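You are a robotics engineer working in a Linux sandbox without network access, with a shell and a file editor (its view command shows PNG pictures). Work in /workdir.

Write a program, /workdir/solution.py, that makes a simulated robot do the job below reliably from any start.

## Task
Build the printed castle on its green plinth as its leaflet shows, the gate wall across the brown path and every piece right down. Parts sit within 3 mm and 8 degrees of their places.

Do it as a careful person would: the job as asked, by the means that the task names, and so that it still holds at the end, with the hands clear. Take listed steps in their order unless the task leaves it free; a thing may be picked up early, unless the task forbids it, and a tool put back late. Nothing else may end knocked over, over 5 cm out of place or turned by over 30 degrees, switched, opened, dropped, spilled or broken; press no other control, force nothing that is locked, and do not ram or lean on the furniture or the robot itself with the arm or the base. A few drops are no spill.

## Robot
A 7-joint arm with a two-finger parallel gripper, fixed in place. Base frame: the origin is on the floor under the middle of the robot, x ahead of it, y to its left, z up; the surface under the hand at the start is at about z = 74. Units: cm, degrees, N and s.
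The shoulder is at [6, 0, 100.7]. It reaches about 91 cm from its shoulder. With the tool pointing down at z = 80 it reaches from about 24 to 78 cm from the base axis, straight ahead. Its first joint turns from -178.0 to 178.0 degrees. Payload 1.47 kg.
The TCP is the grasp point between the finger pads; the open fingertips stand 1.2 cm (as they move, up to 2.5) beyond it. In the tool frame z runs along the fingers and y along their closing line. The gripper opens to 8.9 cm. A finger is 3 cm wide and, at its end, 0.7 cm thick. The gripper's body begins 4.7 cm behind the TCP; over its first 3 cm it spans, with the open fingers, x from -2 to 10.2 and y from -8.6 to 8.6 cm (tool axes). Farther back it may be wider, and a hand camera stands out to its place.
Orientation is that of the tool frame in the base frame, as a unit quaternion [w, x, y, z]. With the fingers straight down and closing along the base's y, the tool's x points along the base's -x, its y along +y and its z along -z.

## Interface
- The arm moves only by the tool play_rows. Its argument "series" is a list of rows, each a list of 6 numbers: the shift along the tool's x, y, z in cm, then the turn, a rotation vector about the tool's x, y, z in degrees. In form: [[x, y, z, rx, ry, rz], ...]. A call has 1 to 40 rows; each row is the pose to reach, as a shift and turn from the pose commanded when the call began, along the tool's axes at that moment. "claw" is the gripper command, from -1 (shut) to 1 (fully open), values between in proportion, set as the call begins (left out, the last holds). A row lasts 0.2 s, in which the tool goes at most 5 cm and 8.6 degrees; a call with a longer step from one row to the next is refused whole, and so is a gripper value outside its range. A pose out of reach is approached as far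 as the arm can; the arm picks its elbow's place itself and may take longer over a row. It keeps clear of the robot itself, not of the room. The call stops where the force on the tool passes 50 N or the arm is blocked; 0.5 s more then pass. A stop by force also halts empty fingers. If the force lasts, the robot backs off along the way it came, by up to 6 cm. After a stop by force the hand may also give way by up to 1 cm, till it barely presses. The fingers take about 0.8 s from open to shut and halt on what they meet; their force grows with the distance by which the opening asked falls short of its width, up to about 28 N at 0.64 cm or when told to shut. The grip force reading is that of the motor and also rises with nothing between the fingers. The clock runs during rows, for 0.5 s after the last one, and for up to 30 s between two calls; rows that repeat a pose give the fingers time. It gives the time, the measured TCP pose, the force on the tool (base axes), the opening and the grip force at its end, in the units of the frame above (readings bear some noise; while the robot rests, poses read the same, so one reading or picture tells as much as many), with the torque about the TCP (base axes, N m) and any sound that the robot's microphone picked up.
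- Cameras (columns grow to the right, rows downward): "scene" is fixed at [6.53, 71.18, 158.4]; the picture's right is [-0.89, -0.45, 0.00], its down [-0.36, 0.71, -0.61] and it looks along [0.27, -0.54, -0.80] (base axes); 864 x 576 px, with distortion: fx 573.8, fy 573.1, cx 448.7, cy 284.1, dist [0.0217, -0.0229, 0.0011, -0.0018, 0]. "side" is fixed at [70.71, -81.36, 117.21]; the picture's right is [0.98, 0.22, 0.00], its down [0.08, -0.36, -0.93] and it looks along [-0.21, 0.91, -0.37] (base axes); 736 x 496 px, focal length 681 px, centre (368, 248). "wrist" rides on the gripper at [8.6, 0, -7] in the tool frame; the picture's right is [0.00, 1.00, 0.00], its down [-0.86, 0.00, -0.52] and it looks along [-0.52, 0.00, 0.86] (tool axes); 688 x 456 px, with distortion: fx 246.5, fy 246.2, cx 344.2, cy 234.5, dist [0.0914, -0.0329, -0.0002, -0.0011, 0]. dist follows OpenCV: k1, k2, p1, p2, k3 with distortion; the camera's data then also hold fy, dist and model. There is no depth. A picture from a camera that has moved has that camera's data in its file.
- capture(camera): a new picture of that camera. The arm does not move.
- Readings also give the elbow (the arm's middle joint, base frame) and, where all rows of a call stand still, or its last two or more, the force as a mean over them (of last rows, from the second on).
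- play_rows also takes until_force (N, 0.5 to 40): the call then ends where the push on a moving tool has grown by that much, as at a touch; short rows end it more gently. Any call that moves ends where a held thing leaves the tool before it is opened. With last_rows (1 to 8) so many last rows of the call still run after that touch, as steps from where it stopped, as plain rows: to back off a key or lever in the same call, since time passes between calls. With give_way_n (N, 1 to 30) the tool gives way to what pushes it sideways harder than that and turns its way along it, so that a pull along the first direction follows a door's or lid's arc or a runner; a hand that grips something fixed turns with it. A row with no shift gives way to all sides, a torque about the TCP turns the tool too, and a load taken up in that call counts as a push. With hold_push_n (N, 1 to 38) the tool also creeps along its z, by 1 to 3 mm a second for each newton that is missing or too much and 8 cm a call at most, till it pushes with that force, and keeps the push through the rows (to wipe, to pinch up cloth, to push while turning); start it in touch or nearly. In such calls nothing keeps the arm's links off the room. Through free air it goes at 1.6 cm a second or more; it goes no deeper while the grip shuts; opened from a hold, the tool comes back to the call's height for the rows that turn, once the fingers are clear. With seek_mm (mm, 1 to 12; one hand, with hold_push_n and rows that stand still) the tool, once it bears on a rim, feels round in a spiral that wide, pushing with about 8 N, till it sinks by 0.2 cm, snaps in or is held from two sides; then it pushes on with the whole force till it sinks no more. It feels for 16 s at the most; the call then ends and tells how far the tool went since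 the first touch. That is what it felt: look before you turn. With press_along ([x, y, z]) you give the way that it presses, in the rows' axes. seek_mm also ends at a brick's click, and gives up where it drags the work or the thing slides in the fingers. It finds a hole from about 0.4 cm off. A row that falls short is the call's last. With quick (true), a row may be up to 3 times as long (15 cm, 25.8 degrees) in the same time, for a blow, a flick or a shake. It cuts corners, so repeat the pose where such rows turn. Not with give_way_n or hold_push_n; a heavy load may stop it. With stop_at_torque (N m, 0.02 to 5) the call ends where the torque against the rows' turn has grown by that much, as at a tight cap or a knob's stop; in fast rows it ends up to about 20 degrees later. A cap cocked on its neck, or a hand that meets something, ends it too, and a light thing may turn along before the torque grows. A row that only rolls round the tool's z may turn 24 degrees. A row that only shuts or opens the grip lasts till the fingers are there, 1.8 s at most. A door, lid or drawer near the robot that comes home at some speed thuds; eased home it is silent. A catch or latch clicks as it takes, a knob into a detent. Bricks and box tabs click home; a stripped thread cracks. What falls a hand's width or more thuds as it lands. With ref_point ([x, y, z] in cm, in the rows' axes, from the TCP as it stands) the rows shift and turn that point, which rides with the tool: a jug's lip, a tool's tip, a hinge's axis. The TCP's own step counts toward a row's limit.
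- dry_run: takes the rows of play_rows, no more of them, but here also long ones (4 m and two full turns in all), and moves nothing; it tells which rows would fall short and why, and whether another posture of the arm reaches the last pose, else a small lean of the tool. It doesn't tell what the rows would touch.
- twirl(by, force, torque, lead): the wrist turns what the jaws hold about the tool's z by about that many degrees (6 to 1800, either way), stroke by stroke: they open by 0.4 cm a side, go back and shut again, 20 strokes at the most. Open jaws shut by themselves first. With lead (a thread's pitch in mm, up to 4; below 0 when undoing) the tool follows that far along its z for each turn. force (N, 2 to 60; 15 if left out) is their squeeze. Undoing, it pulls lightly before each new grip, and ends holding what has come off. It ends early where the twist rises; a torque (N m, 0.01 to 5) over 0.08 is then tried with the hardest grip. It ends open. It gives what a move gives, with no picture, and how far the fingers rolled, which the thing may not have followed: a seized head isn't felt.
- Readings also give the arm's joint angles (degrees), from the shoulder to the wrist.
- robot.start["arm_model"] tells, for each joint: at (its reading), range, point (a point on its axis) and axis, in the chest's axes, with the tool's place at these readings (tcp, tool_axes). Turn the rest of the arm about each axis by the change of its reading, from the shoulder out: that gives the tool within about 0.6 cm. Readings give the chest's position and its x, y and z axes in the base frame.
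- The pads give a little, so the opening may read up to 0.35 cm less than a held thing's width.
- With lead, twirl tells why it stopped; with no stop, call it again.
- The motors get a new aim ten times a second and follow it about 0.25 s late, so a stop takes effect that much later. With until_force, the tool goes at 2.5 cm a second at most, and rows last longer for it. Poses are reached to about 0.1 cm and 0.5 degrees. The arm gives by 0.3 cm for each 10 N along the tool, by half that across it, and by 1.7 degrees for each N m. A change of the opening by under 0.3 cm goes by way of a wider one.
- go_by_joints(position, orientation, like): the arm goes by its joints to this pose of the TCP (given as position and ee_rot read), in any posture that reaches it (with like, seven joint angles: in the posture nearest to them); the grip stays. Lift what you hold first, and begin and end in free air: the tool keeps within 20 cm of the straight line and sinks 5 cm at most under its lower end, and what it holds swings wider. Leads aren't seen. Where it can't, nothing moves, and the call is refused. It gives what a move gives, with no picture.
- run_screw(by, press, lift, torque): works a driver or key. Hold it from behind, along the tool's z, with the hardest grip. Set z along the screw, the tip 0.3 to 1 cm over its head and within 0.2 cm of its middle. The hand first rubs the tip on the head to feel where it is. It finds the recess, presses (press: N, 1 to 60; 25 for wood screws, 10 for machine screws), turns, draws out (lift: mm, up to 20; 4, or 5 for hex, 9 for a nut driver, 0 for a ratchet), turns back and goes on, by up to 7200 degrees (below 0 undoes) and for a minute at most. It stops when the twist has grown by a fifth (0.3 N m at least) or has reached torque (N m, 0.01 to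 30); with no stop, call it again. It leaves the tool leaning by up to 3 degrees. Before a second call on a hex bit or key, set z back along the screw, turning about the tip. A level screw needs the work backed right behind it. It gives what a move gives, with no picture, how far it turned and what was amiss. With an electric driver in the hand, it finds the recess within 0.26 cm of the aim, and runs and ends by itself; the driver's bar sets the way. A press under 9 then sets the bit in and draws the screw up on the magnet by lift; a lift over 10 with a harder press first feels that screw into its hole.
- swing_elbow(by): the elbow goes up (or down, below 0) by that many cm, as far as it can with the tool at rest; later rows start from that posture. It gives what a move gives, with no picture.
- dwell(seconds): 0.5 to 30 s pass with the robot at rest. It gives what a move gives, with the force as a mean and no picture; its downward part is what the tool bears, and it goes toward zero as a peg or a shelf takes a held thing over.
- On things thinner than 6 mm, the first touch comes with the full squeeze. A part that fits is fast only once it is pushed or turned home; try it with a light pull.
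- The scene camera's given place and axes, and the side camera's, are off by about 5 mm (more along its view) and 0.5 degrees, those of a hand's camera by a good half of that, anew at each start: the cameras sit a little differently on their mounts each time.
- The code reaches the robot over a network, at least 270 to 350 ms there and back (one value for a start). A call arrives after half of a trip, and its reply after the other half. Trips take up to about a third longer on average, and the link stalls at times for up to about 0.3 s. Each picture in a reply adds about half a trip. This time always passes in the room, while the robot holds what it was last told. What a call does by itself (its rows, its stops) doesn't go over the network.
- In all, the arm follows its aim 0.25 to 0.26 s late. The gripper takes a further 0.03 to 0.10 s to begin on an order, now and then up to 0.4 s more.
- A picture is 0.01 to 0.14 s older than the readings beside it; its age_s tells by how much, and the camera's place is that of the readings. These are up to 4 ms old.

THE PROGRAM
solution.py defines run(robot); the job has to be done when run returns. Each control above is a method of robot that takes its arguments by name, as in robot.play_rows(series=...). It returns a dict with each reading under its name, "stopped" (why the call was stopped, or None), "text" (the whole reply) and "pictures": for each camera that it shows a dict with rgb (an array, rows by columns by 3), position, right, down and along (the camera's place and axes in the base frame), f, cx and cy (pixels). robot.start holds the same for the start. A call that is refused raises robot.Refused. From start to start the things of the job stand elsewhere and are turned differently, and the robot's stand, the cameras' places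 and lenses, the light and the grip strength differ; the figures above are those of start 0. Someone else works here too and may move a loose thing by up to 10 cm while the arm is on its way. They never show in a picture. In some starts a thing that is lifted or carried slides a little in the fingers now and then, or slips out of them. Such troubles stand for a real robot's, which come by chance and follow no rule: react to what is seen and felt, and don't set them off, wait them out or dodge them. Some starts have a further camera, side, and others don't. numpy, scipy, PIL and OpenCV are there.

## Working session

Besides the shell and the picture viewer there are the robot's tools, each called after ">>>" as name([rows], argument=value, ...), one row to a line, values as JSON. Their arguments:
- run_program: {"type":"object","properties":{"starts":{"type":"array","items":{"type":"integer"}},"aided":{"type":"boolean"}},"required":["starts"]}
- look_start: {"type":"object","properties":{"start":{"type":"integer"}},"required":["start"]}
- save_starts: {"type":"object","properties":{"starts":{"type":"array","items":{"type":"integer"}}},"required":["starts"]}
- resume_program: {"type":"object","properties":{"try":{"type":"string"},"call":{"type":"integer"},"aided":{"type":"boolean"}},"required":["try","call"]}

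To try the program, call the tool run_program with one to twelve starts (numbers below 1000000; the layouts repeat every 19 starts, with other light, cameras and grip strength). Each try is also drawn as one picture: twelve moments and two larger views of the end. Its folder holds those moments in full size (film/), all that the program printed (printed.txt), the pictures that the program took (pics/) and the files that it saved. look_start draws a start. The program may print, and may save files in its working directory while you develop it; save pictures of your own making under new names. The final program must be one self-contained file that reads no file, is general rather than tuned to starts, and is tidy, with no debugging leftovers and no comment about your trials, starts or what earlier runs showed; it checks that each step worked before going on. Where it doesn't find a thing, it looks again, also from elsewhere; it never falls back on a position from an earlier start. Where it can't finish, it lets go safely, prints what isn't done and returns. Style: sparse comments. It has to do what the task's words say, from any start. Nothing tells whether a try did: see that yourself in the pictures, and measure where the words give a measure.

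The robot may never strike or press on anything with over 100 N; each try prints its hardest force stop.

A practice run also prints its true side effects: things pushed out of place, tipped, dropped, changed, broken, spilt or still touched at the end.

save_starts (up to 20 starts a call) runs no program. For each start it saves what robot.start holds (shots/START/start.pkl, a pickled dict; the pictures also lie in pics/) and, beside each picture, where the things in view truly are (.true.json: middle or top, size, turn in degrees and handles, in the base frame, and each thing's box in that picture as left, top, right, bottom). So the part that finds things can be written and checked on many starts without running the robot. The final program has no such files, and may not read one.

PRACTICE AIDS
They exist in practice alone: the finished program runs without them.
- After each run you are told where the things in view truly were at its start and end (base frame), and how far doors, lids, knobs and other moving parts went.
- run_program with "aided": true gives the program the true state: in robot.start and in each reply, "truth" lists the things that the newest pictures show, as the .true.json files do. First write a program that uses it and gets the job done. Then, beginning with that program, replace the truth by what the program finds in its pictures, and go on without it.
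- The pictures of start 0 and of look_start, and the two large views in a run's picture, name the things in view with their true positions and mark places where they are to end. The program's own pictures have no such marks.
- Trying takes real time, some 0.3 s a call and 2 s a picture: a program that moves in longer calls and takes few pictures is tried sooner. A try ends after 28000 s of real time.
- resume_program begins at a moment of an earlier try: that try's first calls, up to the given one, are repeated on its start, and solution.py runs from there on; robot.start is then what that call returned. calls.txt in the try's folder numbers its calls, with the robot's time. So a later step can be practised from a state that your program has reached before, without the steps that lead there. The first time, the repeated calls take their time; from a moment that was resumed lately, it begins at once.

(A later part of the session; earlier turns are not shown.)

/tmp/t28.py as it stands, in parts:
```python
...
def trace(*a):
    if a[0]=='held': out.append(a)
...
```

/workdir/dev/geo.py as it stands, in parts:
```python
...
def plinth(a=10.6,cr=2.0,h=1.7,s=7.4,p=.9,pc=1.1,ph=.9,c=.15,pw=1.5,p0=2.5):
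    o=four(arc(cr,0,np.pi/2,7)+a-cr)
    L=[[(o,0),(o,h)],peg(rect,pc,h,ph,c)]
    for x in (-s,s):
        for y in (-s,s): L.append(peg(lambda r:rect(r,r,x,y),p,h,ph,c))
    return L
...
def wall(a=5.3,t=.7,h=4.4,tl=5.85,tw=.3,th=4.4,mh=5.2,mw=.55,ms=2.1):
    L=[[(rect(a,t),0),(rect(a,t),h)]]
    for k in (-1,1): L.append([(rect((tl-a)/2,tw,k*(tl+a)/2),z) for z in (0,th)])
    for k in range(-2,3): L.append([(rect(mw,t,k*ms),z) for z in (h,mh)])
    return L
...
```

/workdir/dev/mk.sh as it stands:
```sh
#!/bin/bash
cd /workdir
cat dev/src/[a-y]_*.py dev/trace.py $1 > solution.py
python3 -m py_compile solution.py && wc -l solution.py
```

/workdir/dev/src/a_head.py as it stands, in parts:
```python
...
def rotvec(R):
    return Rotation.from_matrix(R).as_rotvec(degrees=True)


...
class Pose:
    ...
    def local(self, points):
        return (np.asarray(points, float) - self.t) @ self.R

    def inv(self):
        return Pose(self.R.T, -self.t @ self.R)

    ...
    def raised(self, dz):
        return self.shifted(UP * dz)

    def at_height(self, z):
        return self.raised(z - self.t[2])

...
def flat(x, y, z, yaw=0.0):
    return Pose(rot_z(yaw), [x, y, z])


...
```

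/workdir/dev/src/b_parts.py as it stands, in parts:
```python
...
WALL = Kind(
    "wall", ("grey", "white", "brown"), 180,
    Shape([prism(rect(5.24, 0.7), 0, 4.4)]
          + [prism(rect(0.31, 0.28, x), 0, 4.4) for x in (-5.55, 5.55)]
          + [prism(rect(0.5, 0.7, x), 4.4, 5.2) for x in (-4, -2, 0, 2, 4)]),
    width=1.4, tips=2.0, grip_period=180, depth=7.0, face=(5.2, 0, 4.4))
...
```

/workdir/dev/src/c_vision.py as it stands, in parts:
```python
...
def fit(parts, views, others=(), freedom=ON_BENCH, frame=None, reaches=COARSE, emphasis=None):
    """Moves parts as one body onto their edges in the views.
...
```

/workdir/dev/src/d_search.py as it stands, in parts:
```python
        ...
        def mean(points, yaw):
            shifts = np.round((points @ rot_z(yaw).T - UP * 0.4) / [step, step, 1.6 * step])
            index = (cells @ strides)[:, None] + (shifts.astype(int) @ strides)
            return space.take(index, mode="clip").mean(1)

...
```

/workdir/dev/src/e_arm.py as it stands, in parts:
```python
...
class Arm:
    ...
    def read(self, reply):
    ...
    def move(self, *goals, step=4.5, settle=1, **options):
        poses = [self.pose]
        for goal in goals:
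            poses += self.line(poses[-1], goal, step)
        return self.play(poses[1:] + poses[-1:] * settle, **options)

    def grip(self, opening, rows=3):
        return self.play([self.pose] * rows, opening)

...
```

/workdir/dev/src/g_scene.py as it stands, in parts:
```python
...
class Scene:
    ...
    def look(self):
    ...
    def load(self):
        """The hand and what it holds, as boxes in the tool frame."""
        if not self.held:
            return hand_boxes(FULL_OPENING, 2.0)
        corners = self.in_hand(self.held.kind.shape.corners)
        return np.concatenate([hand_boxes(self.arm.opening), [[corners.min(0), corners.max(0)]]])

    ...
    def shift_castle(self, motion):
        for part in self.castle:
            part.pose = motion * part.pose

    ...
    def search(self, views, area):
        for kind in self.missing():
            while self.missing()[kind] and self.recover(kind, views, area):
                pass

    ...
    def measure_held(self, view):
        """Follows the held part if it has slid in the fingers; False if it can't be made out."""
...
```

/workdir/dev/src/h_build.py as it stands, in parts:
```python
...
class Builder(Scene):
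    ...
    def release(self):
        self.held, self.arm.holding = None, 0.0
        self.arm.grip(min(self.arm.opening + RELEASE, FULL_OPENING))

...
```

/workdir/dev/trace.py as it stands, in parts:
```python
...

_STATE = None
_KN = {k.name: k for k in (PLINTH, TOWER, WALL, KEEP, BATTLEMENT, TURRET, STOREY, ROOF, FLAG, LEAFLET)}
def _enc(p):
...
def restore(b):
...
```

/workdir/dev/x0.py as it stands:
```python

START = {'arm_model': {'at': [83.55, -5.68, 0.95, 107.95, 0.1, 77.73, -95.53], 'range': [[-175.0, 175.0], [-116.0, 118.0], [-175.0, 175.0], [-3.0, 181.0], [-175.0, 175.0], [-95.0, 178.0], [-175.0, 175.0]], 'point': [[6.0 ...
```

```bash
cd /workdir; cat runs/017_start204/log.txt
```

```text
up z8.0 [-0.1   0.36 -0.18] [0. 0. 0.] [ 20.2  15.3  21.6 101.4  -6.2  64.4  88.3] None
step z7.0 [-0.01  0.25 -0.22] [0. 0. 0.] [ 20.2  15.8  21.4 102.5  -6.5  62.9  88.3] None
step z6.0 [-0.09  0.13 -0.2 ] [0. 0. 0.] [ 20.2  16.   21.3 103.8  -6.7  61.3  88.4] None
step z5.0 [-0.15 -0.01 -0.18] [0. 0. 0.] [ 20.2  16.4  21.2 105.   -6.9  59.7  88.5] None
step z4.0 [-0.11 -0.09 -0.07] [0. 0. 0.] [ 20.2  16.9  21.  105.8  -7.1  58.5  88.6] None
step z3.0 [-0.05 -0.18  0.04] [0. 0. 0.] [ 20.2  17.5  20.8 106.6  -7.4  57.1  88.6] None
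step z2.0 [ 0.   -0.15 -0.02] [0. 0. 0.] [ 20.4  18.3  20.6 107.2  -7.8  55.7  88.9] None
step z1.0 [ 0.09 -0.11  0.07] [0. 0. 0.] [ 20.5  19.2  20.4 107.6  -8.2  54.5  89.1] None
step z0.0 [ 0.09 -0.07 -0.04] [0. 0. 0.] [ 20.7  20.1  20.2 108.3  -8.6  52.9  89.4] None
up z8.0 [-0.11 -0.03 -0.09] [0. 0. 0.] [ 20.4  14.7  20.9 102.   -5.8  64.3  87.7] None
rest z8.0 [-0.11 -0.03 -0.11] [0. 0. 0.] [ 20.4  14.7  20.9 102.   -5.8  64.3  87.7] None
long z0.0 [ 0.08 -0.05 -0.23] [0. 0. 0.] [ 18.7  20.6  22.4 108.3  -9.8  52.9  90.3] None
rest z0.0 [ 0.1  -0.04 -0.22] [0. 0. 0.] [ 18.7  20.6  22.4 108.3  -9.8  52.9  90.3] None
up z8.0 [-0.13 -0.02  0.02] [0. 0. 0.] [ 18.3  14.8  23.3 101.8  -6.5  64.5  88.2] None
half z4.0 [ 0.06  0.1  -0.03] [0. 0. 0.] [ 18.8  17.5  22.6 105.1  -7.9  58.8  89.1] None
half z0.0 [0.1  0.17 0.11] [0. 0. 0.] [ 19.5  20.5  21.8 107.7  -9.5  53.4  90.3] None
up z8.0 [0.16 0.18 0.04] [0. 0. 0.] [ 19.1  15.4  22.5 100.9  -6.5  64.9  88.2] None
slow z4.0 [ 0.08  0.   -0.17] [0. 0. 0.] [ 19.4  17.5  21.9 105.3  -7.6  58.6  88.8] None
slow z0.0 [ 0.05 -0.05 -0.12] [0. 0. 0.] [ 20.   20.3  21.  108.3  -9.1  52.9  89.8] None
up z8.0 [ 0.21  0.06 -0.19] [0. 0. 0.] [ 19.7  15.4  21.7 101.3  -6.3  64.4  87.9] None
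side (0.2, 0) z8.0 [ 0.14 -0.01 -0.15] [0. 0. 0.] [ 19.6  15.5  21.7 101.1  -6.4  64.5  87.8] None
side (-0.2, 0) z8.0 [ 0.2   0.11 -0.13] [0. 0. 0.] [ 19.7  15.1  21.8 101.6  -6.3  64.4  88. ] None
side (0, 0.2) z8.0 [ 0.1   0.02 -0.09] [0. 0. 0.] [ 19.8  15.4  21.8 101.1  -6.4  64.6  88.1] None
side (0, -0.2) z8.0 [ 0.15  0.03 -0.16] [0. 0. 0.] [ 19.5  15.   21.7 101.7  -6.2  64.4  87.7] None
side (0, 0) z8.0 [ 0.13  0.07 -0.16] [0. 0. 0.] [ 19.7  15.3  21.7 101.4  -6.3  64.4  87.9] None
step z7.0 [ 0.11  0.04 -0.16] [0. 0. 0.] [ 19.8  15.7  21.6 102.5  -6.5  63.   88.1] None
step z6.0 [ 0.1   0.02 -0.16] [0. 0. 0.] [ 19.9  16.2  21.5 103.5  -6.8  61.5  88.3] None
step z5.0 [ 0.15 -0.07 -0.05] [0. 0. 0.] [ 19.9  16.7  21.3 104.4  -7.   60.1  88.3] None
step z4.0 [ 0.13  0.03 -0.18] [0. 0. 0.] [ 20.1  17.5  21.2 105.2  -7.4  58.6  88.7] None
step z3.0 [ 0.09 -0.06 -0.15] [0. 0. 0.] [ 20.1  18.   21.  106.3  -7.7  57.1  88.8] None
step z2.0 [ 0.09  0.03 -0.06] [0. 0. 0.] [ 20.3  18.7  20.8 106.9  -8.   55.8  89.1] None
step z1.0 [ 0.07 -0.06 -0.02] [0. 0. 0.] [ 20.4  19.4  20.6 107.6  -8.4  54.5  89.3] None
step z0.0 [ 0.09  0.04 -0.05] [ 0.   -0.   -0.04] [ 20.7  20.3  20.4 108.1  -8.9  53.1  89.8] None
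```

```bash
cd /workdir; python3 - <<'E'
import pickle
s=pickle.load(open('/workdir/runs/014_start204/state_0437.pkl','rb'))
for k in ('spots','bench','clutter'): s[k]=s[k][:3]
open('/workdir/dev/x0.py','w').write('\n_STATE = '+repr(s)+'\n')
E
cat > dev/x1.py <<'E'


def setup(robot):
    class R:
        start = {**_STATE["start"], **robot.start}
        Refused = robot.Refused
        play_rows = staticmethod(robot.play_rows)
        capture = staticmethod(robot.capture)
    b = Builder(R); restore(b)
    slot = b.slots[7]
    b.shift_castle(flat(42.86, 28.51, 74, 135.4) * b.plinth.pose.inv())
    b.held = max((p for p in b.loose if p.kind is WALL), key=lambda p: p.door); b.loose = []
    b.in_hand = b.arm.pose.inv() * b.plinth.pose * slot.pose * flat(0, -0.08, 7.34)
    b.arm.holding = 1.4
    return b, slot


def run(robot):
    b, slot = setup(robot); arm = b.arm
    out = open("log.txt", "w")
    goal = lambda: b.plinth.pose * slot.pose * b.in_hand.inv()
    rng = np.random.default_rng(SEED)
    for n in range(N):
        off = OFF(n, rng)
        g = lambda z: b.plinth.pose * slot.pose * flat(off[0], off[1], z, off[2]) * b.in_hand.inv()
        arm.move(goal().raised(7.4))
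        arm.move(goal().raised(6.2), until_force=4)
        log = []
        for force in (4, 8, 12):
            arm.move(g(-0.1 - 0.03 * force), until_force=force)
            log.append("%s F%s" % ((b.plinth.pose * slot.pose).local((arm.pose * b.in_hand).t).round(2), (arm.force @ b.plinth.pose.R).round(0)))
            if arm.pose.t[2] < goal().t[2] + 0.15: break
        arm.move(arm.pose.at_height(goal().t[2] + 7.4), step=1.0)
        v = b.look(); b.measure_held(v)
        start = b.plinth.pose
        _, edges, _ = fit(b.castle, [v], [b.held], (0.5, 0.5, 0, 0, 0, 3), start)
        print(n, np.round(off, 2), " ".join(log), "edges %.2f" % edges, start.local(b.plinth.pose.t).round(2), file=out, flush=True)
        if edges < 0.42: break
SEED, N = 0, 40
OFF = lambda n, rng: np.array([rng.normal(0, 0.2), rng.normal(0, 0.2), rng.normal(0, 0.5)])
E
dev/mk.sh "dev/x0.py dev/x1.py"
```

```text
2156 solution.py
```

>>> resume_program(try="014_start204", call=230)

```text
start 204: the program ran to its end; ended at 839 s after 194 calls; force stops 0; side effects: castle tower on the floor; castle gate is still touched; picture: runs/018_start204/film.png
truly, at the start (base frame, cm): castle plinth middle [42.8, 28.5, 75.3], turned 135.0 degrees; round tower middle [23.8, 33.3, 77.9], turned 24.0 degrees; tower battlement middle [14.7, 46.3, 75.2], turned -144.0 degrees; pointed turret middle [26.7, 46.4, 77.0], turned 33.0 degrees; round tower middle [35.1, 43.4, 77.9], turned 7.0 degrees; tower battlement middle [13.8, 64.2, 75.2], turned -75.0 degrees; pointed turret middle [25.7, 68.2, 77.0], turned 86.0 degrees; round tower middle [45.9, 47.7, 77.9], turned 166.0 degrees; tower battlement middle [32.0, 54.8, 75.2], turned -61.0 degrees; pointed turret middle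 [20.8, 56.1, 77.0], turned -91.0 degrees; round tower middle [44.9, 56.7, 77.9], turned -42.0 degrees; tower battlement middle [37.6, 62.2, 75.2], turned 43.0 degrees; pointed turret middle [63.1, 38.3, 77.0], turned -119.0 degrees; plain wall middle [55.7, 8.8, 76.6], turned -34.0 degrees; plain wall middle [59.2, 17.9, 76.6], turned -171.0 degrees; plain wall middle [75.8, 19.8, 76.6], turned 32.0 degrees
truly, at the end (base frame, cm): castle plinth middle [42.9, 28.0, 75.3], turned 135.0 degrees; round tower middle [53.5, 28.1, 79.5], turned 45.0 degrees; tower battlement middle [14.7, 46.3, 75.2], turned -144.0 degrees; pointed turret middle [26.7, 46.4, 77.0], turned 33.0 degrees; round tower middle [37.6, 11.2, 2.2], turned 87.0 degrees; tower battlement middle [13.8, 64.2, 75.2], turned -75.0 degrees; pointed turret middle [25.7, 68.2, 77.0], turned 86.0 degrees; round tower middle [13.9, -10.2, 8.5], turned 170.0 degrees; tower battlement middle [32.0, 54.8, 75.2], turned -61.0 degrees; pointed turret middle [20.8, 56.1, 77.0], turned -91.0 degrees; round tower middle [42.9, 38.6, 79.5], turned 43.0 degrees; tower battlement middle [37.6, 62.2, 75.2], turned 43.0 degrees; pointed turret middle [63.1, 38.3, 77.0], turned -119.0 degrees; plain wall middle [48.0, 22.3, 78.2], turned 47.0 degrees; plain wall middle [32.4, 16.4, 74.7], turned 162.0 degrees; plain wall middle [37.0, 33.0, 78.2], turned 44.0 degrees
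```

```bash
cd /workdir; cat runs/018_start204/log.txt
```

```text
0 [ 0.03 -0.03  0.32] [-0.02  0.    0.02] F[ 1. -1.  1.] edges 0.68 [-0.    0.04  0.  ]
1 [ 0.02 -0.11  0.18] [ 0.   -0.09  0.05] F[1. 1. 0.] edges 0.66 [-0.   -0.01  0.  ]
2 [ 0.26  0.19 -0.35] [ 0.23 -0.09  0.08] F[-0.  1.  0.] edges 0.67 [-0.  0.  0.]
3 [-0.25 -0.12  0.02] [-0.02 -0.08  1.61] F[ 2. -1. -2.] [-0.01 -0.05  0.8 ] F[ 1.  1. -1.] [ 0.02 -0.09  0.07] F[ 1.  0. -1.] edges 0.69 [-0.02 -0.01  0.  ]
4 [-0.47 -0.04 -0.62] [-0.1   0.06  2.57] F[ 3. -1.  0.] [-0.02 -0.09  0.07] F[2. 0. 0.] edges 0.68 [0.   0.02 0.  ]
5 [-0.15 -0.11 -0.16] [-0.01 -0.05  0.48] F[ 1. -0. -1.] [-0.01 -0.14  0.04] F[0. 2. 1.] edges 0.67 [-0.01 -0.01  0.  ]
6 [ 0.08  0.21 -0.06] [0.1  0.09 1.55] F[-0. -4. -3.] [0.04 0.04 0.06] F[ 1. -1.  5.] edges 0.68 [0.03 0.   0.  ]
7 [ 0.27 -0.13  0.18] [ 0.24 -0.    0.07] F[-0. -1.  0.] edges 0.67 [-0.01  0.02  0.  ]
8 [ 0.18  0.02 -0.37] [0.24 0.06 0.1 ] F[-1.  0. -0.] edges 0.68 [ 0.01 -0.01  0.  ]
9 [-0.18 -0.09  0.11] [-0.04 -0.04  0.07] F[ 1. -0. -0.] edges 0.65 [-0.01  0.05  0.  ]
10 [-0.2  -0.04 -0.08] [-0.03  0.07  0.05] F[ 0. -1.  0.] edges 0.65 [-0.01 -0.03  0.  ]
11 [0.11 0.04 0.18] [ 0.2  -0.06  0.06] F[ 0.  1. -0.] edges 0.62 [ 0.02 -0.    0.  ]
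12 [-0.13 -0.03  0.39] [-0.03 -0.01  0.08] F[0. 0. 1.] edges 0.63 [-0.01  0.03  0.  ]
13 [ 0.3  -0.25  0.76] [ 0.1  -0.26  3.08] F[-1.  2. -1.] [ 0.15 -0.18  0.06] F[-0.  1.  1.] edges 0.66 [0.01 0.   0.  ]
14 [0.27 0.16 0.13] [0.13 0.06 0.08] F[1. 0. 0.] edges 0.66 [ 0.02 -0.03  0.  ]
15 [-0.06  0.29  0.98] [-0.07  0.14  1.71] F[ 1. -2. -0.] [-0.05  0.07  0.05] F[ 1. -5.  6.] edges 0.65 [-0.04  0.06  0.  ]
16 [0.36 0.26 0.18] [0.22 0.17 2.2 ] F[-0. -3.  1.] [0.23 0.13 0.05] F[-1. -4.  1.] edges 0.64 [0.03 0.05 0.  ]
17 [-0.24 -0.    0.33] [-0.02 -0.01  0.85] F[ 2.  1. -1.] [-0.04 -0.02  0.05] F[ 1.  2. -1.] edges 0.64 [-0.01 -0.04  0.  ]
18 [-0.26  0.08  0.21] [-0.04  0.15  1.51] F[3. 0. 0.] [-0.02  0.06  0.06] F[ 1.  0. -0.] edges 0.69 [0.01 0.03 0.  ]
19 [ 0.14 -0.24 -0.33] [-0.01 -0.14  0.78] F[-1.  3. -1.] [ 0.16 -0.14  0.07] F[-0.  2. -1.] edges 0.65 [0.01 0.02 0.  ]
20 [-0.09 -0.23  0.87] [-0.03 -0.08  0.78] F[ 2.  2. -2.] [-0.01 -0.09  0.09] F[ 0.  2. -1.] edges 0.65 [-0.03 -0.02 -0.  ]
21 [-0.1   0.07 -0.13] [-0.01 -0.01  0.73] F[ 3.  0. -1.] [ 0.01 -0.05  0.06] F[4. 1. 6.] edges 0.64 [0. 0. 0.]
22 [0.32 0.26 0.32] [0.27 0.09 0.36] F[-0. -1. -1.] [0.24 0.06 0.08] F[ 0. -2.  4.] edges 0.62 [0.03 0.01 0.  ]
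23 [-0.44  0.01  0.34] [-0.05  0.04  0.59] F[ 2. -0. -1.] [-0.02 -0.04  0.06] F[ 1.  0. -0.] edges 0.63 [-0.03  0.    0.  ]
24 [ 0.2  -0.12  0.91] [-0.   -0.12  0.1 ] F[1. 0. 0.] edges 0.64 [ 0.04 -0.   -0.  ]
25 [-0.26 -0.13  0.47] [ 0.   -0.12  0.61] F[ 1.  2. -1.] [ 0.   -0.1   0.31] F[ 1. -0. -0.] [-0.02 -0.1   0.29] F[-0.  1.  0.] edges 0.54 [-0.05  0.02  0.  ]
26 [0.01 0.4  0.09] [0.06 0.16 2.73] F[ 0. -3. -0.] [0.   0.11 0.08] F[ 0. -5.  4.] edges 0.55 [-0.02  0.06  0.  ]
27 [-0.13 -0.08 -0.55] [-0.   -0.04  0.42] F[ 2. -0. -1.] [ 0.02 -0.1   0.09] F[ 1.  1. -0.] edges 0.58 [0.   0.01 0.  ]
28 [-0.26  0.13  0.29] [-0.05 -0.14  1.84] F[3. 0. 0.] [-0.02 -0.07  0.09] F[1. 1. 0.] edges 0.56 [ 0.01 -0.02  0.  ]
29 [ 0.26 -0.15  0.84] [ 0.15 -0.14  0.29] F[-0.  1.  0.] [ 0.13 -0.14  0.29] F[-0.  1.  1.] [ 0.18 -0.15  0.2 ] F[-0.  1.  0.] edges 0.58 [-0.    0.03  0.  ]
30 [-0.06  0.31 -0.22] [-0.06  0.05  1.29] F[ 2. -1. -1.] [-0.03  0.02  0.06] F[ 1. -2.  6.] edges 0.57 [-0.    0.01  0.  ]
31 [-0.15  0.05  0.52] [ 0.  -0.   0.1] F[ 1. -2. -0.] edges 0.59 [-0.01 -0.02  0.  ]
32 [ 0.03 -0.12 -0.67] [ 0.05 -0.14  0.13] F[ 0.  1. -0.] edges 0.59 [0.02 0.01 0.  ]
33 [-0.28  0.1   0.49] [-0.09  0.06  2.04] F[ 3. -2. -1.] [-0.06  0.02  0.08] F[ 6. -1.  4.] edges 0.23 [-0.03 -0.02  0.  ]
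```

```bash
cd /workdir; python3 - <<'E'
s=open('/workdir/dev/x1.py').read()
s=s[:s.index('def run(robot)')]+'''def run(robot):
    b, slot = setup(robot); arm = b.arm; wall = b.held; ih = b.in_hand
    out = open("log.txt", "w")
    goal = lambda: b.plinth.pose * slot.pose * b.in_hand.inv()
    rng = np.random.default_rng(SEED)
    def check():
        v = b.look(); start = b.plinth.pose
        return v, fit(b.castle, [v], [wall], (0.5, 0.5, 0, 0, 0, 3), start)[1]
    for n in range(N):
        off = OFF(n, rng)
        g = lambda z: b.plinth.pose * slot.pose * flat(off[0], off[1], z, off[2]) * b.in_hand.inv()
        log = []
        for z in (5.8, 4.4, 3.0):
            why = arm.move(g(z), until_force=3, settle=0)
            log.append("%s F%s%s" % ((b.plinth.pose * slot.pose).local((arm.pose * b.in_hand).t).round(2), (arm.force @ b.plinth.pose.R).round(0), " STOP" * bool(why)))
        b.release(); wall.pose = b.plinth.pose * slot.pose
        v, edges = check()
        _, e2, pts = fit([wall], [v], b.castle, (0.3, 0.3, 0.5, 2, 2, 4), Pose(wall.pose.R, wall.middle))
        err = (b.plinth.pose * slot.pose).inv() * wall.pose
        print(n, np.round(off, 2), log[-1], "STOP" in "".join(log), "edges %.2f wall %.2f" % (edges, e2), err.t.round(2), rotvec(err.R).round(1), file=out, flush=True)
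        if edges < 0.42: break
        b.in_hand = ih
        arm.move(goal()); arm.move(goal(), settle=0); arm.grip(0.0); arm.holding = 1.4; b.held = wall
        b.in_hand = arm.pose.inv() * b.plinth.pose * slot.pose * flat(err.t[0], 0, 0); b.in_hand.t[1] = ih.t[1]
        arm.move(goal().raised(2.5), settle=0); arm.move(goal().raised(5), settle=0)
        v, edges = check()
        if edges < 0.42:
            print("burst on the way out", file=out); break
SEED, N = 0, 45
OFF = lambda n, rng: np.array([rng.normal(0, 0.08), rng.normal(0, 0.06), rng.normal(0, 0.4)])
'''
s=s.replace('(5.8, 4.4, 3.0)','(5.8, 4.4, 3.0)[n > 0:]')
open('/workdir/dev/x1.py','w').write(s)
E
dev/mk.sh "dev/x0.py dev/x1.py"
```

```text
2163 solution.py
```

>>> resume_program(try="014_start204", call=230)

```text
start 204: the program ran to its end; ended at 479 s after 11 calls; force stops 0; side effects: castle gate is still touched; picture: runs/019_start204/film.png
truly, at the start (base frame, cm): castle plinth middle [42.8, 28.5, 75.3], turned 135.0 degrees; round tower middle [23.8, 33.3, 77.9], turned 24.0 degrees; tower battlement middle [14.7, 46.3, 75.2], turned -144.0 degrees; pointed turret middle [26.7, 46.4, 77.0], turned 33.0 degrees; round tower middle [35.1, 43.4, 77.9], turned 7.0 degrees; tower battlement middle [13.8, 64.2, 75.2], turned -75.0 degrees; pointed turret middle [25.7, 68.2, 77.0], turned 86.0 degrees; round tower middle [45.9, 47.7, 77.9], turned 166.0 degrees; tower battlement middle [32.0, 54.8, 75.2], turned -61.0 degrees; pointed turret middle [20.8, 56.1, 77.0], turned -91.0 degrees; round tower middle [44.9, 56.7, 77.9], turned -42.0 degrees; tower battlement middle [37.6, 62.2, 75.2], turned 43.0 degrees; pointed turret middle [63.1, 38.3, 77.0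], turned -119.0 degrees; plain wall middle [55.7, 8.8, 76.6], turned -34.0 degrees; plain wall middle [59.2, 17.9, 76.6], turned -171.0 degrees; plain wall middle [75.8, 19.8, 76.6], turned 32.0 degrees
truly, at the end (base frame, cm): castle plinth middle [42.8, 28.3, 75.3], turned 136.0 degrees; round tower middle [53.4, 28.5, 79.5], turned 45.0 degrees; tower battlement middle [14.7, 46.3, 75.2], turned -144.0 degrees; pointed turret middle [26.7, 46.4, 77.0], turned 33.0 degrees; round tower middle [32.2, 28.2, 79.5], turned 46.0 degrees; tower battlement middle [13.8, 64.2, 75.2], turned -75.0 degrees; pointed turret middle [25.7, 68.2, 77.0], turned 86.0 degrees; round tower middle [42.9, 17.7, 79.5], turned -134.0 degrees; tower battlement middle [32.0, 54.8, 75.2], turned -61.0 degrees; pointed turret middle [20.8, 56.1, 77.0], turned -91.0 degrees; round tower middle [46.8, 43.4, 77.0], turned -128.0 degrees; tower battlement middle [37.6, 62.2, 75.2], turned 43.0 degrees; pointed turret middle [63.1, 38.3, 77.0], turned -119.0 degrees; plain wall middle [48.2, 23.2, 78.2], turned 45.0 degrees; plain wall middle [37.6, 23.0, 78.2], turned 136.0 degrees; plain wall middle [38.0, 34.0, 78.2], turned 45.0 degrees
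```

```bash
cd /workdir; cat runs/019_start204/log.txt
```

```text
0 [ 0.01 -0.01  0.26] [0.01 0.08 2.93] F[ 2. -1. -2.] False edges 0.61 wall 0.88 [ 0.08 -0.07  0.01] [-0.3 -0.2  0.1]
burst on the way out
```

```bash
cd /workdir; tail -8 runs/018_start204/calls.txt; cat > solution.py <<'E'
def run(robot):
    print(robot.start["text"])
    robot.capture(camera="scene"); robot.capture(camera="wrist")
E
```

```text
417 826.6 s play_rows
418 827.0 s capture
419 828.8 s play_rows
420 830.4 s play_rows
421 833.3 s play_rows
422 835.3 s play_rows
423 838.0 s play_rows
424 838.2 s capture
```

>>> resume_program(try="014_start204", call=232)

```text
start 204: the program ran to its end; ended at 475 s after 2 calls; force stops 0; side effects: castle tower on the floor; castle gate is still touched; picture: runs/020_start204/film.png
truly, at the start (base frame, cm): castle plinth middle [42.8, 28.5, 75.3], turned 135.0 degrees; round tower middle [23.8, 33.3, 77.9], turned 24.0 degrees; tower battlement middle [14.7, 46.3, 75.2], turned -144.0 degrees; pointed turret middle [26.7, 46.4, 77.0], turned 33.0 degrees; round tower middle [35.1, 43.4, 77.9], turned 7.0 degrees; tower battlement middle [13.8, 64.2, 75.2], turned -75.0 degrees; pointed turret middle [25.7, 68.2, 77.0], turned 86.0 degrees; round tower middle [45.9, 47.7, 77.9], turned 166.0 degrees; tower battlement middle [32.0, 54.8, 75.2], turned -61.0 degrees; pointed turret middle [20.8, 56.1, 77.0], turned -91.0 degrees; round tower middle [44.9, 56.7, 77.9], turned -42.0 degrees; tower battlement middle [37.6, 62.2, 75.2], turned 43.0 degrees; pointed turret middle [63.1, 38.3, 77.0], turned -119.0 degrees; plain wall middle [55.7, 8.8, 76.6], turned -34.0 degrees; plain wall middle [59.2, 17.9, 76.6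], turned -171.0 degrees; plain wall middle [75.8, 19.8, 76.6], turned 32.0 degrees
truly, at the end (base frame, cm): castle plinth middle [42.8, 28.7, 75.3], turned 135.0 degrees; round tower middle [63.7, 23.9, 76.2], turned -149.0 degrees; tower battlement middle [14.7, 46.3, 75.2], turned -144.0 degrees; pointed turret middle [26.7, 46.4, 77.0], turned 33.0 degrees; round tower middle [69.8, -17.1, 2.2], turned -61.0 degrees; tower battlement middle [13.8, 64.2, 75.2], turned -75.0 degrees; pointed turret middle [25.7, 68.2, 77.0], turned 86.0 degrees; round tower middle [44.7, 9.7, 76.2], turned -131.0 degrees; tower battlement middle [32.0, 54.8, 75.2], turned -61.0 degrees; pointed turret middle [20.8, 56.1, 77.0], turned -91.0 degrees; round tower middle [42.9, 39.3, 79.5], turned 45.0 degrees; tower battlement middle [37.6, 62.2, 75.2], turned 43.0 degrees; pointed turret middle [63.1, 38.3, 77.0], turned -119.0 degrees; plain wall middle [51.1, 19.6, 75.6], turned 45.0 degrees; plain wall middle [37.8, 22.7, 78.2], turned 130.0 degrees; plain wall middle [36.9, 33.7, 78.2], turned 44.0 degrees
time: 473.7
position: [48.16, 34.12, 80.09]
ee_rot: [0.003, 0.925, -0.381, 0.008]
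contact_force: [-0.3, 0.4, -0.5]
torque: [-0.06, -0.05, -0.01]
opening: 1.42
gripper_force: 27.8
joint angles: [22.8, 27.5, 17.8, 110.7, -13.3, 43.6, 93.2]
elbow: [21.88, 8.29, 124.46]
joints allow a turn about the tool's z of: [130.0, -300.0]
chest position: [-0.01, 0.01, 100.68]
chest axes: [[1.0, 0.0, 0.0], [0.0, 1.0, 0.0], [0.0, 0.0, 1.0]]
heard: thud, thud
stopped in row 2: the force on the tool changed by as much as was asked; the commanded pose now lies on the row's line, as far along as the tool got
```

>>> resume_program(try="014_start190", call=198)

```text
start 190: the program ran to its end; ended at 401 s after 2 calls; force stops 0; side effects: castle gate is still touched; picture: runs/021_start190/film.png
truly, at the start (base frame, cm): castle plinth middle [52.7, 18.7, 75.3], turned -45.0 degrees; round tower middle [57.8, 33.9, 77.9], turned -142.0 degrees; tower battlement middle [31.3, 44.1, 75.2], turned -144.0 degrees; pointed turret middle [33.2, 22.5, 77.0], turned 98.0 degrees; round tower middle [36.4, 10.1, 77.9], turned -122.0 degrees; tower battlement middle [27.2, 30.8, 75.2], turned 112.0 degrees; pointed turret middle [15.8, 31.5, 77.0], turned 42.0 degrees; round tower middle [39.7, 48.3, 77.9], turned -69.0 degrees; tower battlement middle [36.0, 34.4, 75.2], turned 120.0 degrees; pointed turret middle [19.4, 47.3, 77.0], turned -81.0 degrees; round tower middle [48.6, 41.0, 77.9], turned -91.0 degrees; tower battlement middle [32.8, 56.2, 75.2], turned -174.0 degrees; pointed turret middle [8.7, 37.2, 77.0], turned -121.0 degrees; plain wall middle [64.4, -8.7, 76.6], turned 127.0 degrees; plain wall middle [68.6, -2.7, 76.6], turned 124.0 degrees; plain wall middle [74.9, 12.0, 76.6], turned 79.0 degrees
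truly, at the end (base frame, cm): castle plinth middle [52.8, 18.8, 75.3], turned -45.0 degrees; round tower middle [70.9, 20.5, 76.2], turned -84.0 degrees; tower battlement middle [31.3, 44.1, 75.2], turned -144.0 degrees; pointed turret middle [33.2, 22.5, 77.0], turned 98.0 degrees; round tower middle [55.4, 65.2, 76.2], turned 77.0 degrees; tower battlement middle [27.2, 30.8, 75.2], turned 112.0 degrees; pointed turret middle [15.8, 31.5, 77.0], turned 42.0 degrees; round tower middle [52.8, 8.2, 79.5], turned -45.0 degrees; tower battlement middle [36.0, 34.4, 75.2], turned 120.0 degrees; pointed turret middle [19.4, 47.3, 77.0], turned -81.0 degrees; round tower middle [39.1, 11.5, 76.2], turned -41.0 degrees; tower battlement middle [32.8, 56.2, 75.2], turned -174.0 degrees; pointed turret middle [8.7, 37.2, 77.0], turned -121.0 degrees; plain wall middle [62.0, 9.5, 75.5], turned -135.0 degrees; plain wall middle [47.2, 23.7, 78.2], turned -138.0 degrees; plain wall middle [61.9, 27.0, 75.7], turned -45.0 degrees
time: 399.6
position: [47.39, 13.69, 80.84]
ee_rot: [0.003, 0.923, -0.385, 0.003]
contact_force: [-1.2, 0.1, 1.4]
torque: [0.09, 0.03, 0.02]
opening: 1.37
gripper_force: 27.3
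joint angles: [16.6, 8.9, 1.9, 135.4, -1.4, 35.6, 64.9]
elbow: [15.17, 2.6, 128.81]
joints allow a turn about the tool's z of: [110.0, -280.0]
chest position: [0.02, 0.01, 100.69]
chest axes: [[1.0, 0.0, 0.0], [0.0, 1.0, 0.0], [0.0, 0.0, 1.0]]
stopped in row 2: the force on the tool changed by as much as was asked; the commanded pose now lies on the row's line, as far along as the tool got
```

```bash
cd /workdir; cat > /tmp/w2.py <<'E'
import glob,re,numpy as np,os,collections
np.set_printoptions(precision=2,suppress=True)
D=collections.defaultdict(list)
for d in sorted(glob.glob('/workdir/runs/01[34]_*')):
    if not os.path.exists(d+'/trace.txt'): continue
    cur=None
    for l in open(d+'/trace.txt'):
        w=l.split()
        if len(w)<2: continue
        if w[1]=='dump': cur=None
        if w[1]=='STEP': cur=dict(n='wall' if w[2]=='gate' else w[2])
        if cur is None: continue
        vec=lambda: np.array(eval(re.search(r'\[.*?\]',l).group(0)))
        if w[1]=='look': a=np.radians(float(re.search(r'yaw (\S+)',l).group(1))); R=np.array([[np.cos(a),np.sin(a),0],[-np.sin(a),np.cos(a),0],[0,0,1]])
        if w[1]=='push': cur['p']=R@vec()
        if w[1]=='stays' and 'p' in cur and float(w[3])>0.5: D[cur['n']].append(np.r_[cur['p'],R@vec()])
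for k,v in D.items():
    v=np.array(v); print(k,len(v),'push',v.mean(0)[:3],v.std(0)[:3],'stays',v.mean(0)[3:],v.std(0)[3:], 'diff sd',(v[:,3:]-v[:,:3]).std(0))
E
python3 /tmp/w2.py
```

```text
tower 76 push [-0.02  0.    0.09] [0.06 0.07 0.03] stays [0.08 0.   0.11] [0.04 0.04 0.02] diff sd [0.05 0.06 0.04]
wall 75 push [-0.04  0.01  0.06] [0.08 0.08 0.03] stays [-0.01  0.03 -0.  ] [0.06 0.06 0.05] diff sd [0.08 0.05 0.06]
keep 18 push [-0.07  0.01  0.1 ] [0.05 0.04 0.03] stays [-0.    0.01  0.05] [0.04 0.03 0.02] diff sd [0.05 0.05 0.04]
battlement 68 push [-0.01  0.    0.09] [0.06 0.06 0.04] stays [ 0.08 -0.    0.13] [0.04 0.03 0.03] diff sd [0.07 0.06 0.05]
turret 68 push [ 0.   -0.    0.07] [0.07 0.06 0.03] stays [ 0.04 -0.    0.04] [0.04 0.03 0.04] diff sd [0.07 0.05 0.05]
storey 17 push [-0.07 -0.01  0.08] [0.07 0.06 0.03] stays [ 0.02 -0.    0.1 ] [0.04 0.03 0.03] diff sd [0.08 0.05 0.04]
roof 17 push [-0.02  0.02  0.12] [0.06 0.06 0.04] stays [0.07 0.01 0.17] [0.03 0.04 0.02] diff sd [0.06 0.06 0.04]
flag 14 push [-0.02  0.    0.05] [0.06 0.08 0.04] stays [ 0.04 -0.    0.02] [0.06 0.06 0.02] diff sd [0.08 0.03 0.06]
```

```bash
cd /workdir; python3 - <<'E'
s=open('/workdir/dev/x1.py').read()
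s=s.replace('arm.move(goal().raised(2.5), settle=0); arm.move(goal().raised(5), settle=0)','[arm.move(goal().raised(z), step=0.5, settle=0) for z in (1.5, 3.5, 6)]')
s=s.replace('(5.8, 4.4, 3.0)[n > 0:]','(6.0, 4.7, 3.5)[n > 0:]')
s=s.replace('b.in_hand = arm.pose.inv() * b.plinth.pose * slot.pose * flat(err.t[0], 0, 0); b.in_hand.t[1] = ih.t[1]','b.in_hand = arm.pose.inv() * b.plinth.pose * slot.pose * flat(0.08, 0, 0); b.in_hand.t[1] = ih.t[1]')
s=s.replace('''"STOP" in "".join(log),''','''"STOP" in "".join(log), "thud" in heard,''').replace('b.release(); ','b.release(); heard = arm.reply["text"]; ')
open('/workdir/dev/x1.py','w').write(s)
E
dev/mk.sh "dev/x0.py dev/x1.py"
```

```text
2163 solution.py
```

>>> resume_program(try="014_start204", call=230)

```text
start 204: the program ran to its end; ended at 518 s after 38 calls; force stops 0; side effects: none; picture: runs/022_start204/film.png
truly, at the start (base frame, cm): castle plinth middle [42.8, 28.5, 75.3], turned 135.0 degrees; round tower middle [23.8, 33.3, 77.9], turned 24.0 degrees; tower battlement middle [14.7, 46.3, 75.2], turned -144.0 degrees; pointed turret middle [26.7, 46.4, 77.0], turned 33.0 degrees; round tower middle [35.1, 43.4, 77.9], turned 7.0 degrees; tower battlement middle [13.8, 64.2, 75.2], turned -75.0 degrees; pointed turret middle [25.7, 68.2, 77.0], turned 86.0 degrees; round tower middle [45.9, 47.7, 77.9], turned 166.0 degrees; tower battlement middle [32.0, 54.8, 75.2], turned -61.0 degrees; pointed turret middle [20.8, 56.1, 77.0], turned -91.0 degrees; round tower middle [44.9, 56.7, 77.9], turned -42.0 degrees; tower battlement middle [37.6, 62.2, 75.2], turned 43.0 degrees; pointed turret middle [63.1, 38.3, 77.0], turned -119.0 degrees; plain wall middle [55.7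, 8.8, 76.6], turned -34.0 degrees; plain wall middle [59.2, 17.9, 76.6], turned -171.0 degrees; plain wall middle [75.8, 19.8, 76.6], turned 32.0 degrees
truly, at the end (base frame, cm): castle plinth middle [42.7, 28.4, 75.3], turned 135.0 degrees; round tower middle [53.4, 28.4, 79.5], turned 45.0 degrees; tower battlement middle [14.7, 46.3, 75.2], turned -144.0 degrees; pointed turret middle [26.7, 46.4, 77.0], turned 33.0 degrees; round tower middle [18.8, -4.7, 6.4], turned -36.0 degrees; tower battlement middle [13.8, 64.2, 75.2], turned -75.0 degrees; pointed turret middle [25.7, 68.2, 77.0], turned 86.0 degrees; round tower middle [41.0, 9.9, 76.2], turned 23.0 degrees; tower battlement middle [32.0, 54.8, 75.2], turned -61.0 degrees; pointed turret middle [20.8, 56.1, 77.0], turned -91.0 degrees; round tower middle [42.7, 39.0, 79.5], turned 45.0 degrees; tower battlement middle [37.6, 62.2, 75.2], turned 43.0 degrees; pointed turret middle [63.1, 38.3, 77.0], turned -119.0 degrees; plain wall middle [54.2, 19.1, 75.6], turned 103.0 degrees; plain wall middle [42.1, 25.5, 76.9], turned 147.0 degrees; plain wall middle [32.5, 37.1, 75.8], turned -21.0 degrees
```

```bash
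cd /workdir; cat runs/022_start204/log.txt
```

```text
0 [ 0.01 -0.01  0.26] [0.01 0.08 3.45] F[ 2. -1. -1.] False False edges 0.61 wall 0.86 [0.14 0.01 0.  ] [-0.3 -0.4  0. ]
1 [ 0.01 -0.03  0.14] [-0.05 -0.07  3.61] F[ 1.  0. -1.] False False edges 0.58 wall 0.88 [ 0.05 -0.13 -0.02] [-0.6 -0.5 -0. ]
2 [ 0.1   0.06 -0.28] [0.08 0.11 3.48] F[ 1.  0. -1.] False False edges 0.64 wall 0.87 [ 0.03 -0.01  0.01] [-0.5 -0.5 -0. ]
3 [-0.1  -0.04  0.02] [-0.15  0.02  3.59] F[ 1.  1. -0.] STOP True True edges 0.32 wall 0.88 [ 0.01 -0.08  0.01] [-0.5 -0.5  0. ]
```

```bash
cd /workdir; tail -9 runs/022_start204/calls.txt; tail -9 runs/022_start204/trace.txt | cut -c1-260; cat > solution.py <<'E'
def run(robot):
    robot.capture(camera="scene"); robot.capture(camera="wrist")
    print(robot.dwell(seconds=2)["text"][-300:])
    robot.capture(camera="wrist")
E
```

```text
260 506.7 s play_rows
261 508.4 s play_rows
262 510.0 s play_rows
263 511.9 s play_rows
264 512.3 s capture
265 513.9 s play_rows
266 515.7 s play_rows
267 517.3 s play_rows
268 517.7 s capture
  67 play 3 [47.85, 33.94, 79.98] [0.04, -0.01, 0.03] {'claw': -1.0} t=506.7 F=[0.1, 0.5, -0.1] op=1.40 g=28 q=[21, 27, 19, 112, -12, 42, 92] stop=None ['mean force: [0.0, -0.16, 0.24]']
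  70 play 4 [47.93, 33.85, 81.51] [-0.03, -0.05, 0.01] {} t=508.4 F=[0.6, 1.4, -1.8] op=1.40 g=28 q=[20, 25, 20, 112, -12, 44, 91] stop=None 
  74 play 4 [47.93, 33.85, 83.51] [0.06, 0.07, 0.02] {} t=510.0 F=[-0.3, -0.5, -0.3] op=1.40 g=28 q=[21, 24, 20, 111, -11, 48, 91] stop=None 
  78 play 5 [47.93, 33.85, 86.01] [-0.03, -0.07, 0.03] {} t=511.9 F=[-0.3, 0.7, -0.1] op=1.40 g=28 q=[20, 21, 21, 110, -9, 50, 90] stop=None 
  80 look <47.93 33.85 85.96 yaw -44.7 tilt 179.4>
  83 play 1 [48.06, 33.78, 84.71] [-0.11, 0.1, -0.07] {'until_force': 3} t=513.9 F=[-0.3, -0.2, -1.5] op=1.40 g=28 q=[20, 22, 20, 111, -10, 48, 90] stop=None 
  87 play 1 [48.06, 33.78, 83.51] [0.0, -0.05, 0.09] {'until_force': 3} t=515.7 F=[-1.1, 0.2, 0.0] op=1.40 g=28 q=[21, 23, 20, 111, -10, 48, 91] stop=stopped in row 1: the force on the tool changed by as much as was asked; the commanded pose now lies on the ro
  91 play 3 [48.06, 33.73, 83.6] [0.04, -0.06, 0.02] {'claw': -0.41375422773393467} t=517.3 F=[-0.5, 0.1, -0.9] op=2.65 g=0 q=[20, 23, 20, 111, -10, 47, 90] stop=None ['mean force: [-0.24, 0.04, 0.04]', 'heard: thud']
  94 look <48.17 33.70 83.59 yaw -44.7 tilt 179.8>
```

>>> resume_program(try="022_start204", call=266)

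```text
start 204: the program ran to its end; ended at 520 s after 4 calls; force stops 0; side effects: castle gate is still touched; picture: runs/023_start204/film.png
truly, at the start (base frame, cm): castle plinth middle [42.8, 28.5, 75.3], turned 135.0 degrees; round tower middle [23.8, 33.3, 77.9], turned 24.0 degrees; tower battlement middle [14.7, 46.3, 75.2], turned -144.0 degrees; pointed turret middle [26.7, 46.4, 77.0], turned 33.0 degrees; round tower middle [35.1, 43.4, 77.9], turned 7.0 degrees; tower battlement middle [13.8, 64.2, 75.2], turned -75.0 degrees; pointed turret middle [25.7, 68.2, 77.0], turned 86.0 degrees; round tower middle [45.9, 47.7, 77.9], turned 166.0 degrees; tower battlement middle [32.0, 54.8, 75.2], turned -61.0 degrees; pointed turret middle [20.8, 56.1, 77.0], turned -91.0 degrees; round tower middle [44.9, 56.7, 77.9], turned -42.0 degrees; tower battlement middle [37.6, 62.2, 75.2], turned 43.0 degrees; pointed turret middle [63.1, 38.3, 77.0], turned -119.0 degrees; plain wall middle [55.7, 8.8, 76.6], turned -34.0 degrees; plain wall middle [59.2, 17.9, 76.6], turned -171.0 degrees; plain wall middle [75.8, 19.8, 76.6], turned 32.0 degrees
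truly, at the end (base frame, cm): castle plinth middle [42.8, 28.5, 75.3], turned 135.0 degrees; round tower middle [53.5, 28.5, 79.6], turned 45.0 degrees; tower battlement middle [14.7, 46.3, 75.2], turned -144.0 degrees; pointed turret middle [26.7, 46.4, 77.0], turned 33.0 degrees; round tower middle [32.2, 28.4, 79.5], turned 45.0 degrees; tower battlement middle [13.8, 64.2, 75.2], turned -75.0 degrees; pointed turret middle [25.7, 68.2, 77.0], turned 86.0 degrees; round tower middle [42.9, 17.9, 79.5], turned -136.0 degrees; tower battlement middle [32.0, 54.8, 75.2], turned -61.0 degrees; pointed turret middle [20.8, 56.1, 77.0], turned -91.0 degrees; round tower middle [42.7, 39.1, 79.5], turned 45.0 degrees; tower battlement middle [37.6, 62.2, 75.2], turned 43.0 degrees; pointed turret middle [63.1, 38.3, 77.0], turned -119.0 degrees; plain wall middle [48.2, 23.2, 78.2], turned 45.0 degrees; plain wall middle [37.6, 23.2, 78.2], turned 135.0 degrees; plain wall middle [37.5, 33.8, 78.2], turned 45.0 degrees
 [-2.1, 2.2, -0.3]
mean force: [-1.9, 1.77, -0.31]
torque: [0.05, 0.0, 0.02]
opening: 1.42
gripper_force: 27.6
joint angles: [20.5, 23.1, 19.8, 111.1, -10.4, 46.9, 90.5]
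elbow: [20.38, 7.19, 125.76]
chest position: [-0.01, 0.01, 100.68]
chest axes: [[1.0, 0.0, 0.0], [0.0, 1.0, 0.0], [0.0, 0.0, 1.0]]
```

```bash
cd /workdir; python3 - <<'E'
s=open('/workdir/dev/x1.py').read()
s=s[:s.index('def run(robot)')]+'''def run(robot):
    b, slot = setup(robot); arm = b.arm; wall = b.held
    out = open("log.txt", "w")
    goal = lambda: b.plinth.pose * slot.pose * b.in_hand.inv()
    rng = np.random.default_rng(SEED)
    def tell(why):
        e = (b.plinth.pose * slot.pose).inv() * arm.pose * b.in_hand
        return "%s r%s F%s%s" % (e.t.round(2), rotvec(e.R).round(1), (arm.force @ b.plinth.pose.R).round(0), " STOP " + why[:60] if why else "")
    for n in range(N):
        off = OFF(n, rng)
        g = lambda z: b.plinth.pose * slot.pose * flat(off[0], off[1], z, off[2]) * b.in_hand.inv()
        arm.move(goal().raised(7.4)); arm.move(goal().raised(6.2), until_force=4); arm.move(g(6.2))
        print(n, np.round(off, 2), tell(None), file=out)
        for dz in (-2, -2, -1.8, 2, 2, 2):
            why = arm.move(arm.pose.raised(dz), step=0.4, settle=0, give_way_n=1, **({"until_force": 5} if n % 2 else {}))
            print("    ", tell(why), "t%.1f" % arm.reply["time"], file=out, flush=True)
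        if n < 2: print(arm.reply["text"][-200:], file=out)
        v = b.look(); start = b.plinth.pose
        edges = fit(b.castle, [v], [wall], (0.5, 0.5, 0, 0, 0, 3), start)[1]
        print("   edges %.2f" % edges, file=out)
        if edges < 0.42: break
SEED, N = 0, 6
OFF = lambda n, rng: np.array([(0.12, 0, 0), (-0.2, 0, 0), (0.1, 0.25, 0), (0.45, 0, 0), (0.1, 0, 2), (-0.2, -0.2, 0)][n])
'''
open('/workdir/dev/x1.py','w').write(s)
E
dev/mk.sh "dev/x0.py dev/x1.py"
```

```text
2156 solution.py
```

>>> resume_program(try="014_start204", call=230)

```text
start 204: the program ran to its end; ended at 561 s after 60 calls; force stops 0; side effects: castle gate is still touched; picture: runs/024_start204/film.png
truly, at the start (base frame, cm): castle plinth middle [42.8, 28.5, 75.3], turned 135.0 degrees; round tower middle [23.8, 33.3, 77.9], turned 24.0 degrees; tower battlement middle [14.7, 46.3, 75.2], turned -144.0 degrees; pointed turret middle [26.7, 46.4, 77.0], turned 33.0 degrees; round tower middle [35.1, 43.4, 77.9], turned 7.0 degrees; tower battlement middle [13.8, 64.2, 75.2], turned -75.0 degrees; pointed turret middle [25.7, 68.2, 77.0], turned 86.0 degrees; round tower middle [45.9, 47.7, 77.9], turned 166.0 degrees; tower battlement middle [32.0, 54.8, 75.2], turned -61.0 degrees; pointed turret middle [20.8, 56.1, 77.0], turned -91.0 degrees; round tower middle [44.9, 56.7, 77.9], turned -42.0 degrees; tower battlement middle [37.6, 62.2, 75.2], turned 43.0 degrees; pointed turret middle [63.1, 38.3, 77.0], turned -119.0 degrees; plain wall middle [55.7, 8.8, 76.6], turned -34.0 degrees; plain wall middle [59.2, 17.9, 76.6], turned -171.0 degrees; plain wall middle [75.8, 19.8, 76.6], turned 32.0 degrees
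truly, at the end (base frame, cm): castle plinth middle [42.8, 28.5, 75.3], turned 135.0 degrees; round tower middle [53.5, 28.5, 79.6], turned 45.0 degrees; tower battlement middle [14.7, 46.3, 75.2], turned -144.0 degrees; pointed turret middle [26.7, 46.4, 77.0], turned 33.0 degrees; round tower middle [32.2, 28.4, 79.5], turned 45.0 degrees; tower battlement middle [13.8, 64.2, 75.2], turned -75.0 degrees; pointed turret middle [25.7, 68.2, 77.0], turned 86.0 degrees; round tower middle [42.9, 17.9, 79.5], turned -136.0 degrees; tower battlement middle [32.0, 54.8, 75.2], turned -61.0 degrees; pointed turret middle [20.8, 56.1, 77.0], turned -91.0 degrees; round tower middle [42.8, 39.1, 79.5], turned 47.0 degrees; tower battlement middle [37.6, 62.2, 75.2], turned 43.0 degrees; pointed turret middle [63.1, 38.3, 77.0], turned -119.0 degrees; plain wall middle [48.1, 23.2, 78.2], turned 45.0 degrees; plain wall middle [37.6, 23.2, 78.2], turned 135.0 degrees; plain wall middle [37.5, 33.7, 78.2], turned 46.0 degrees
```

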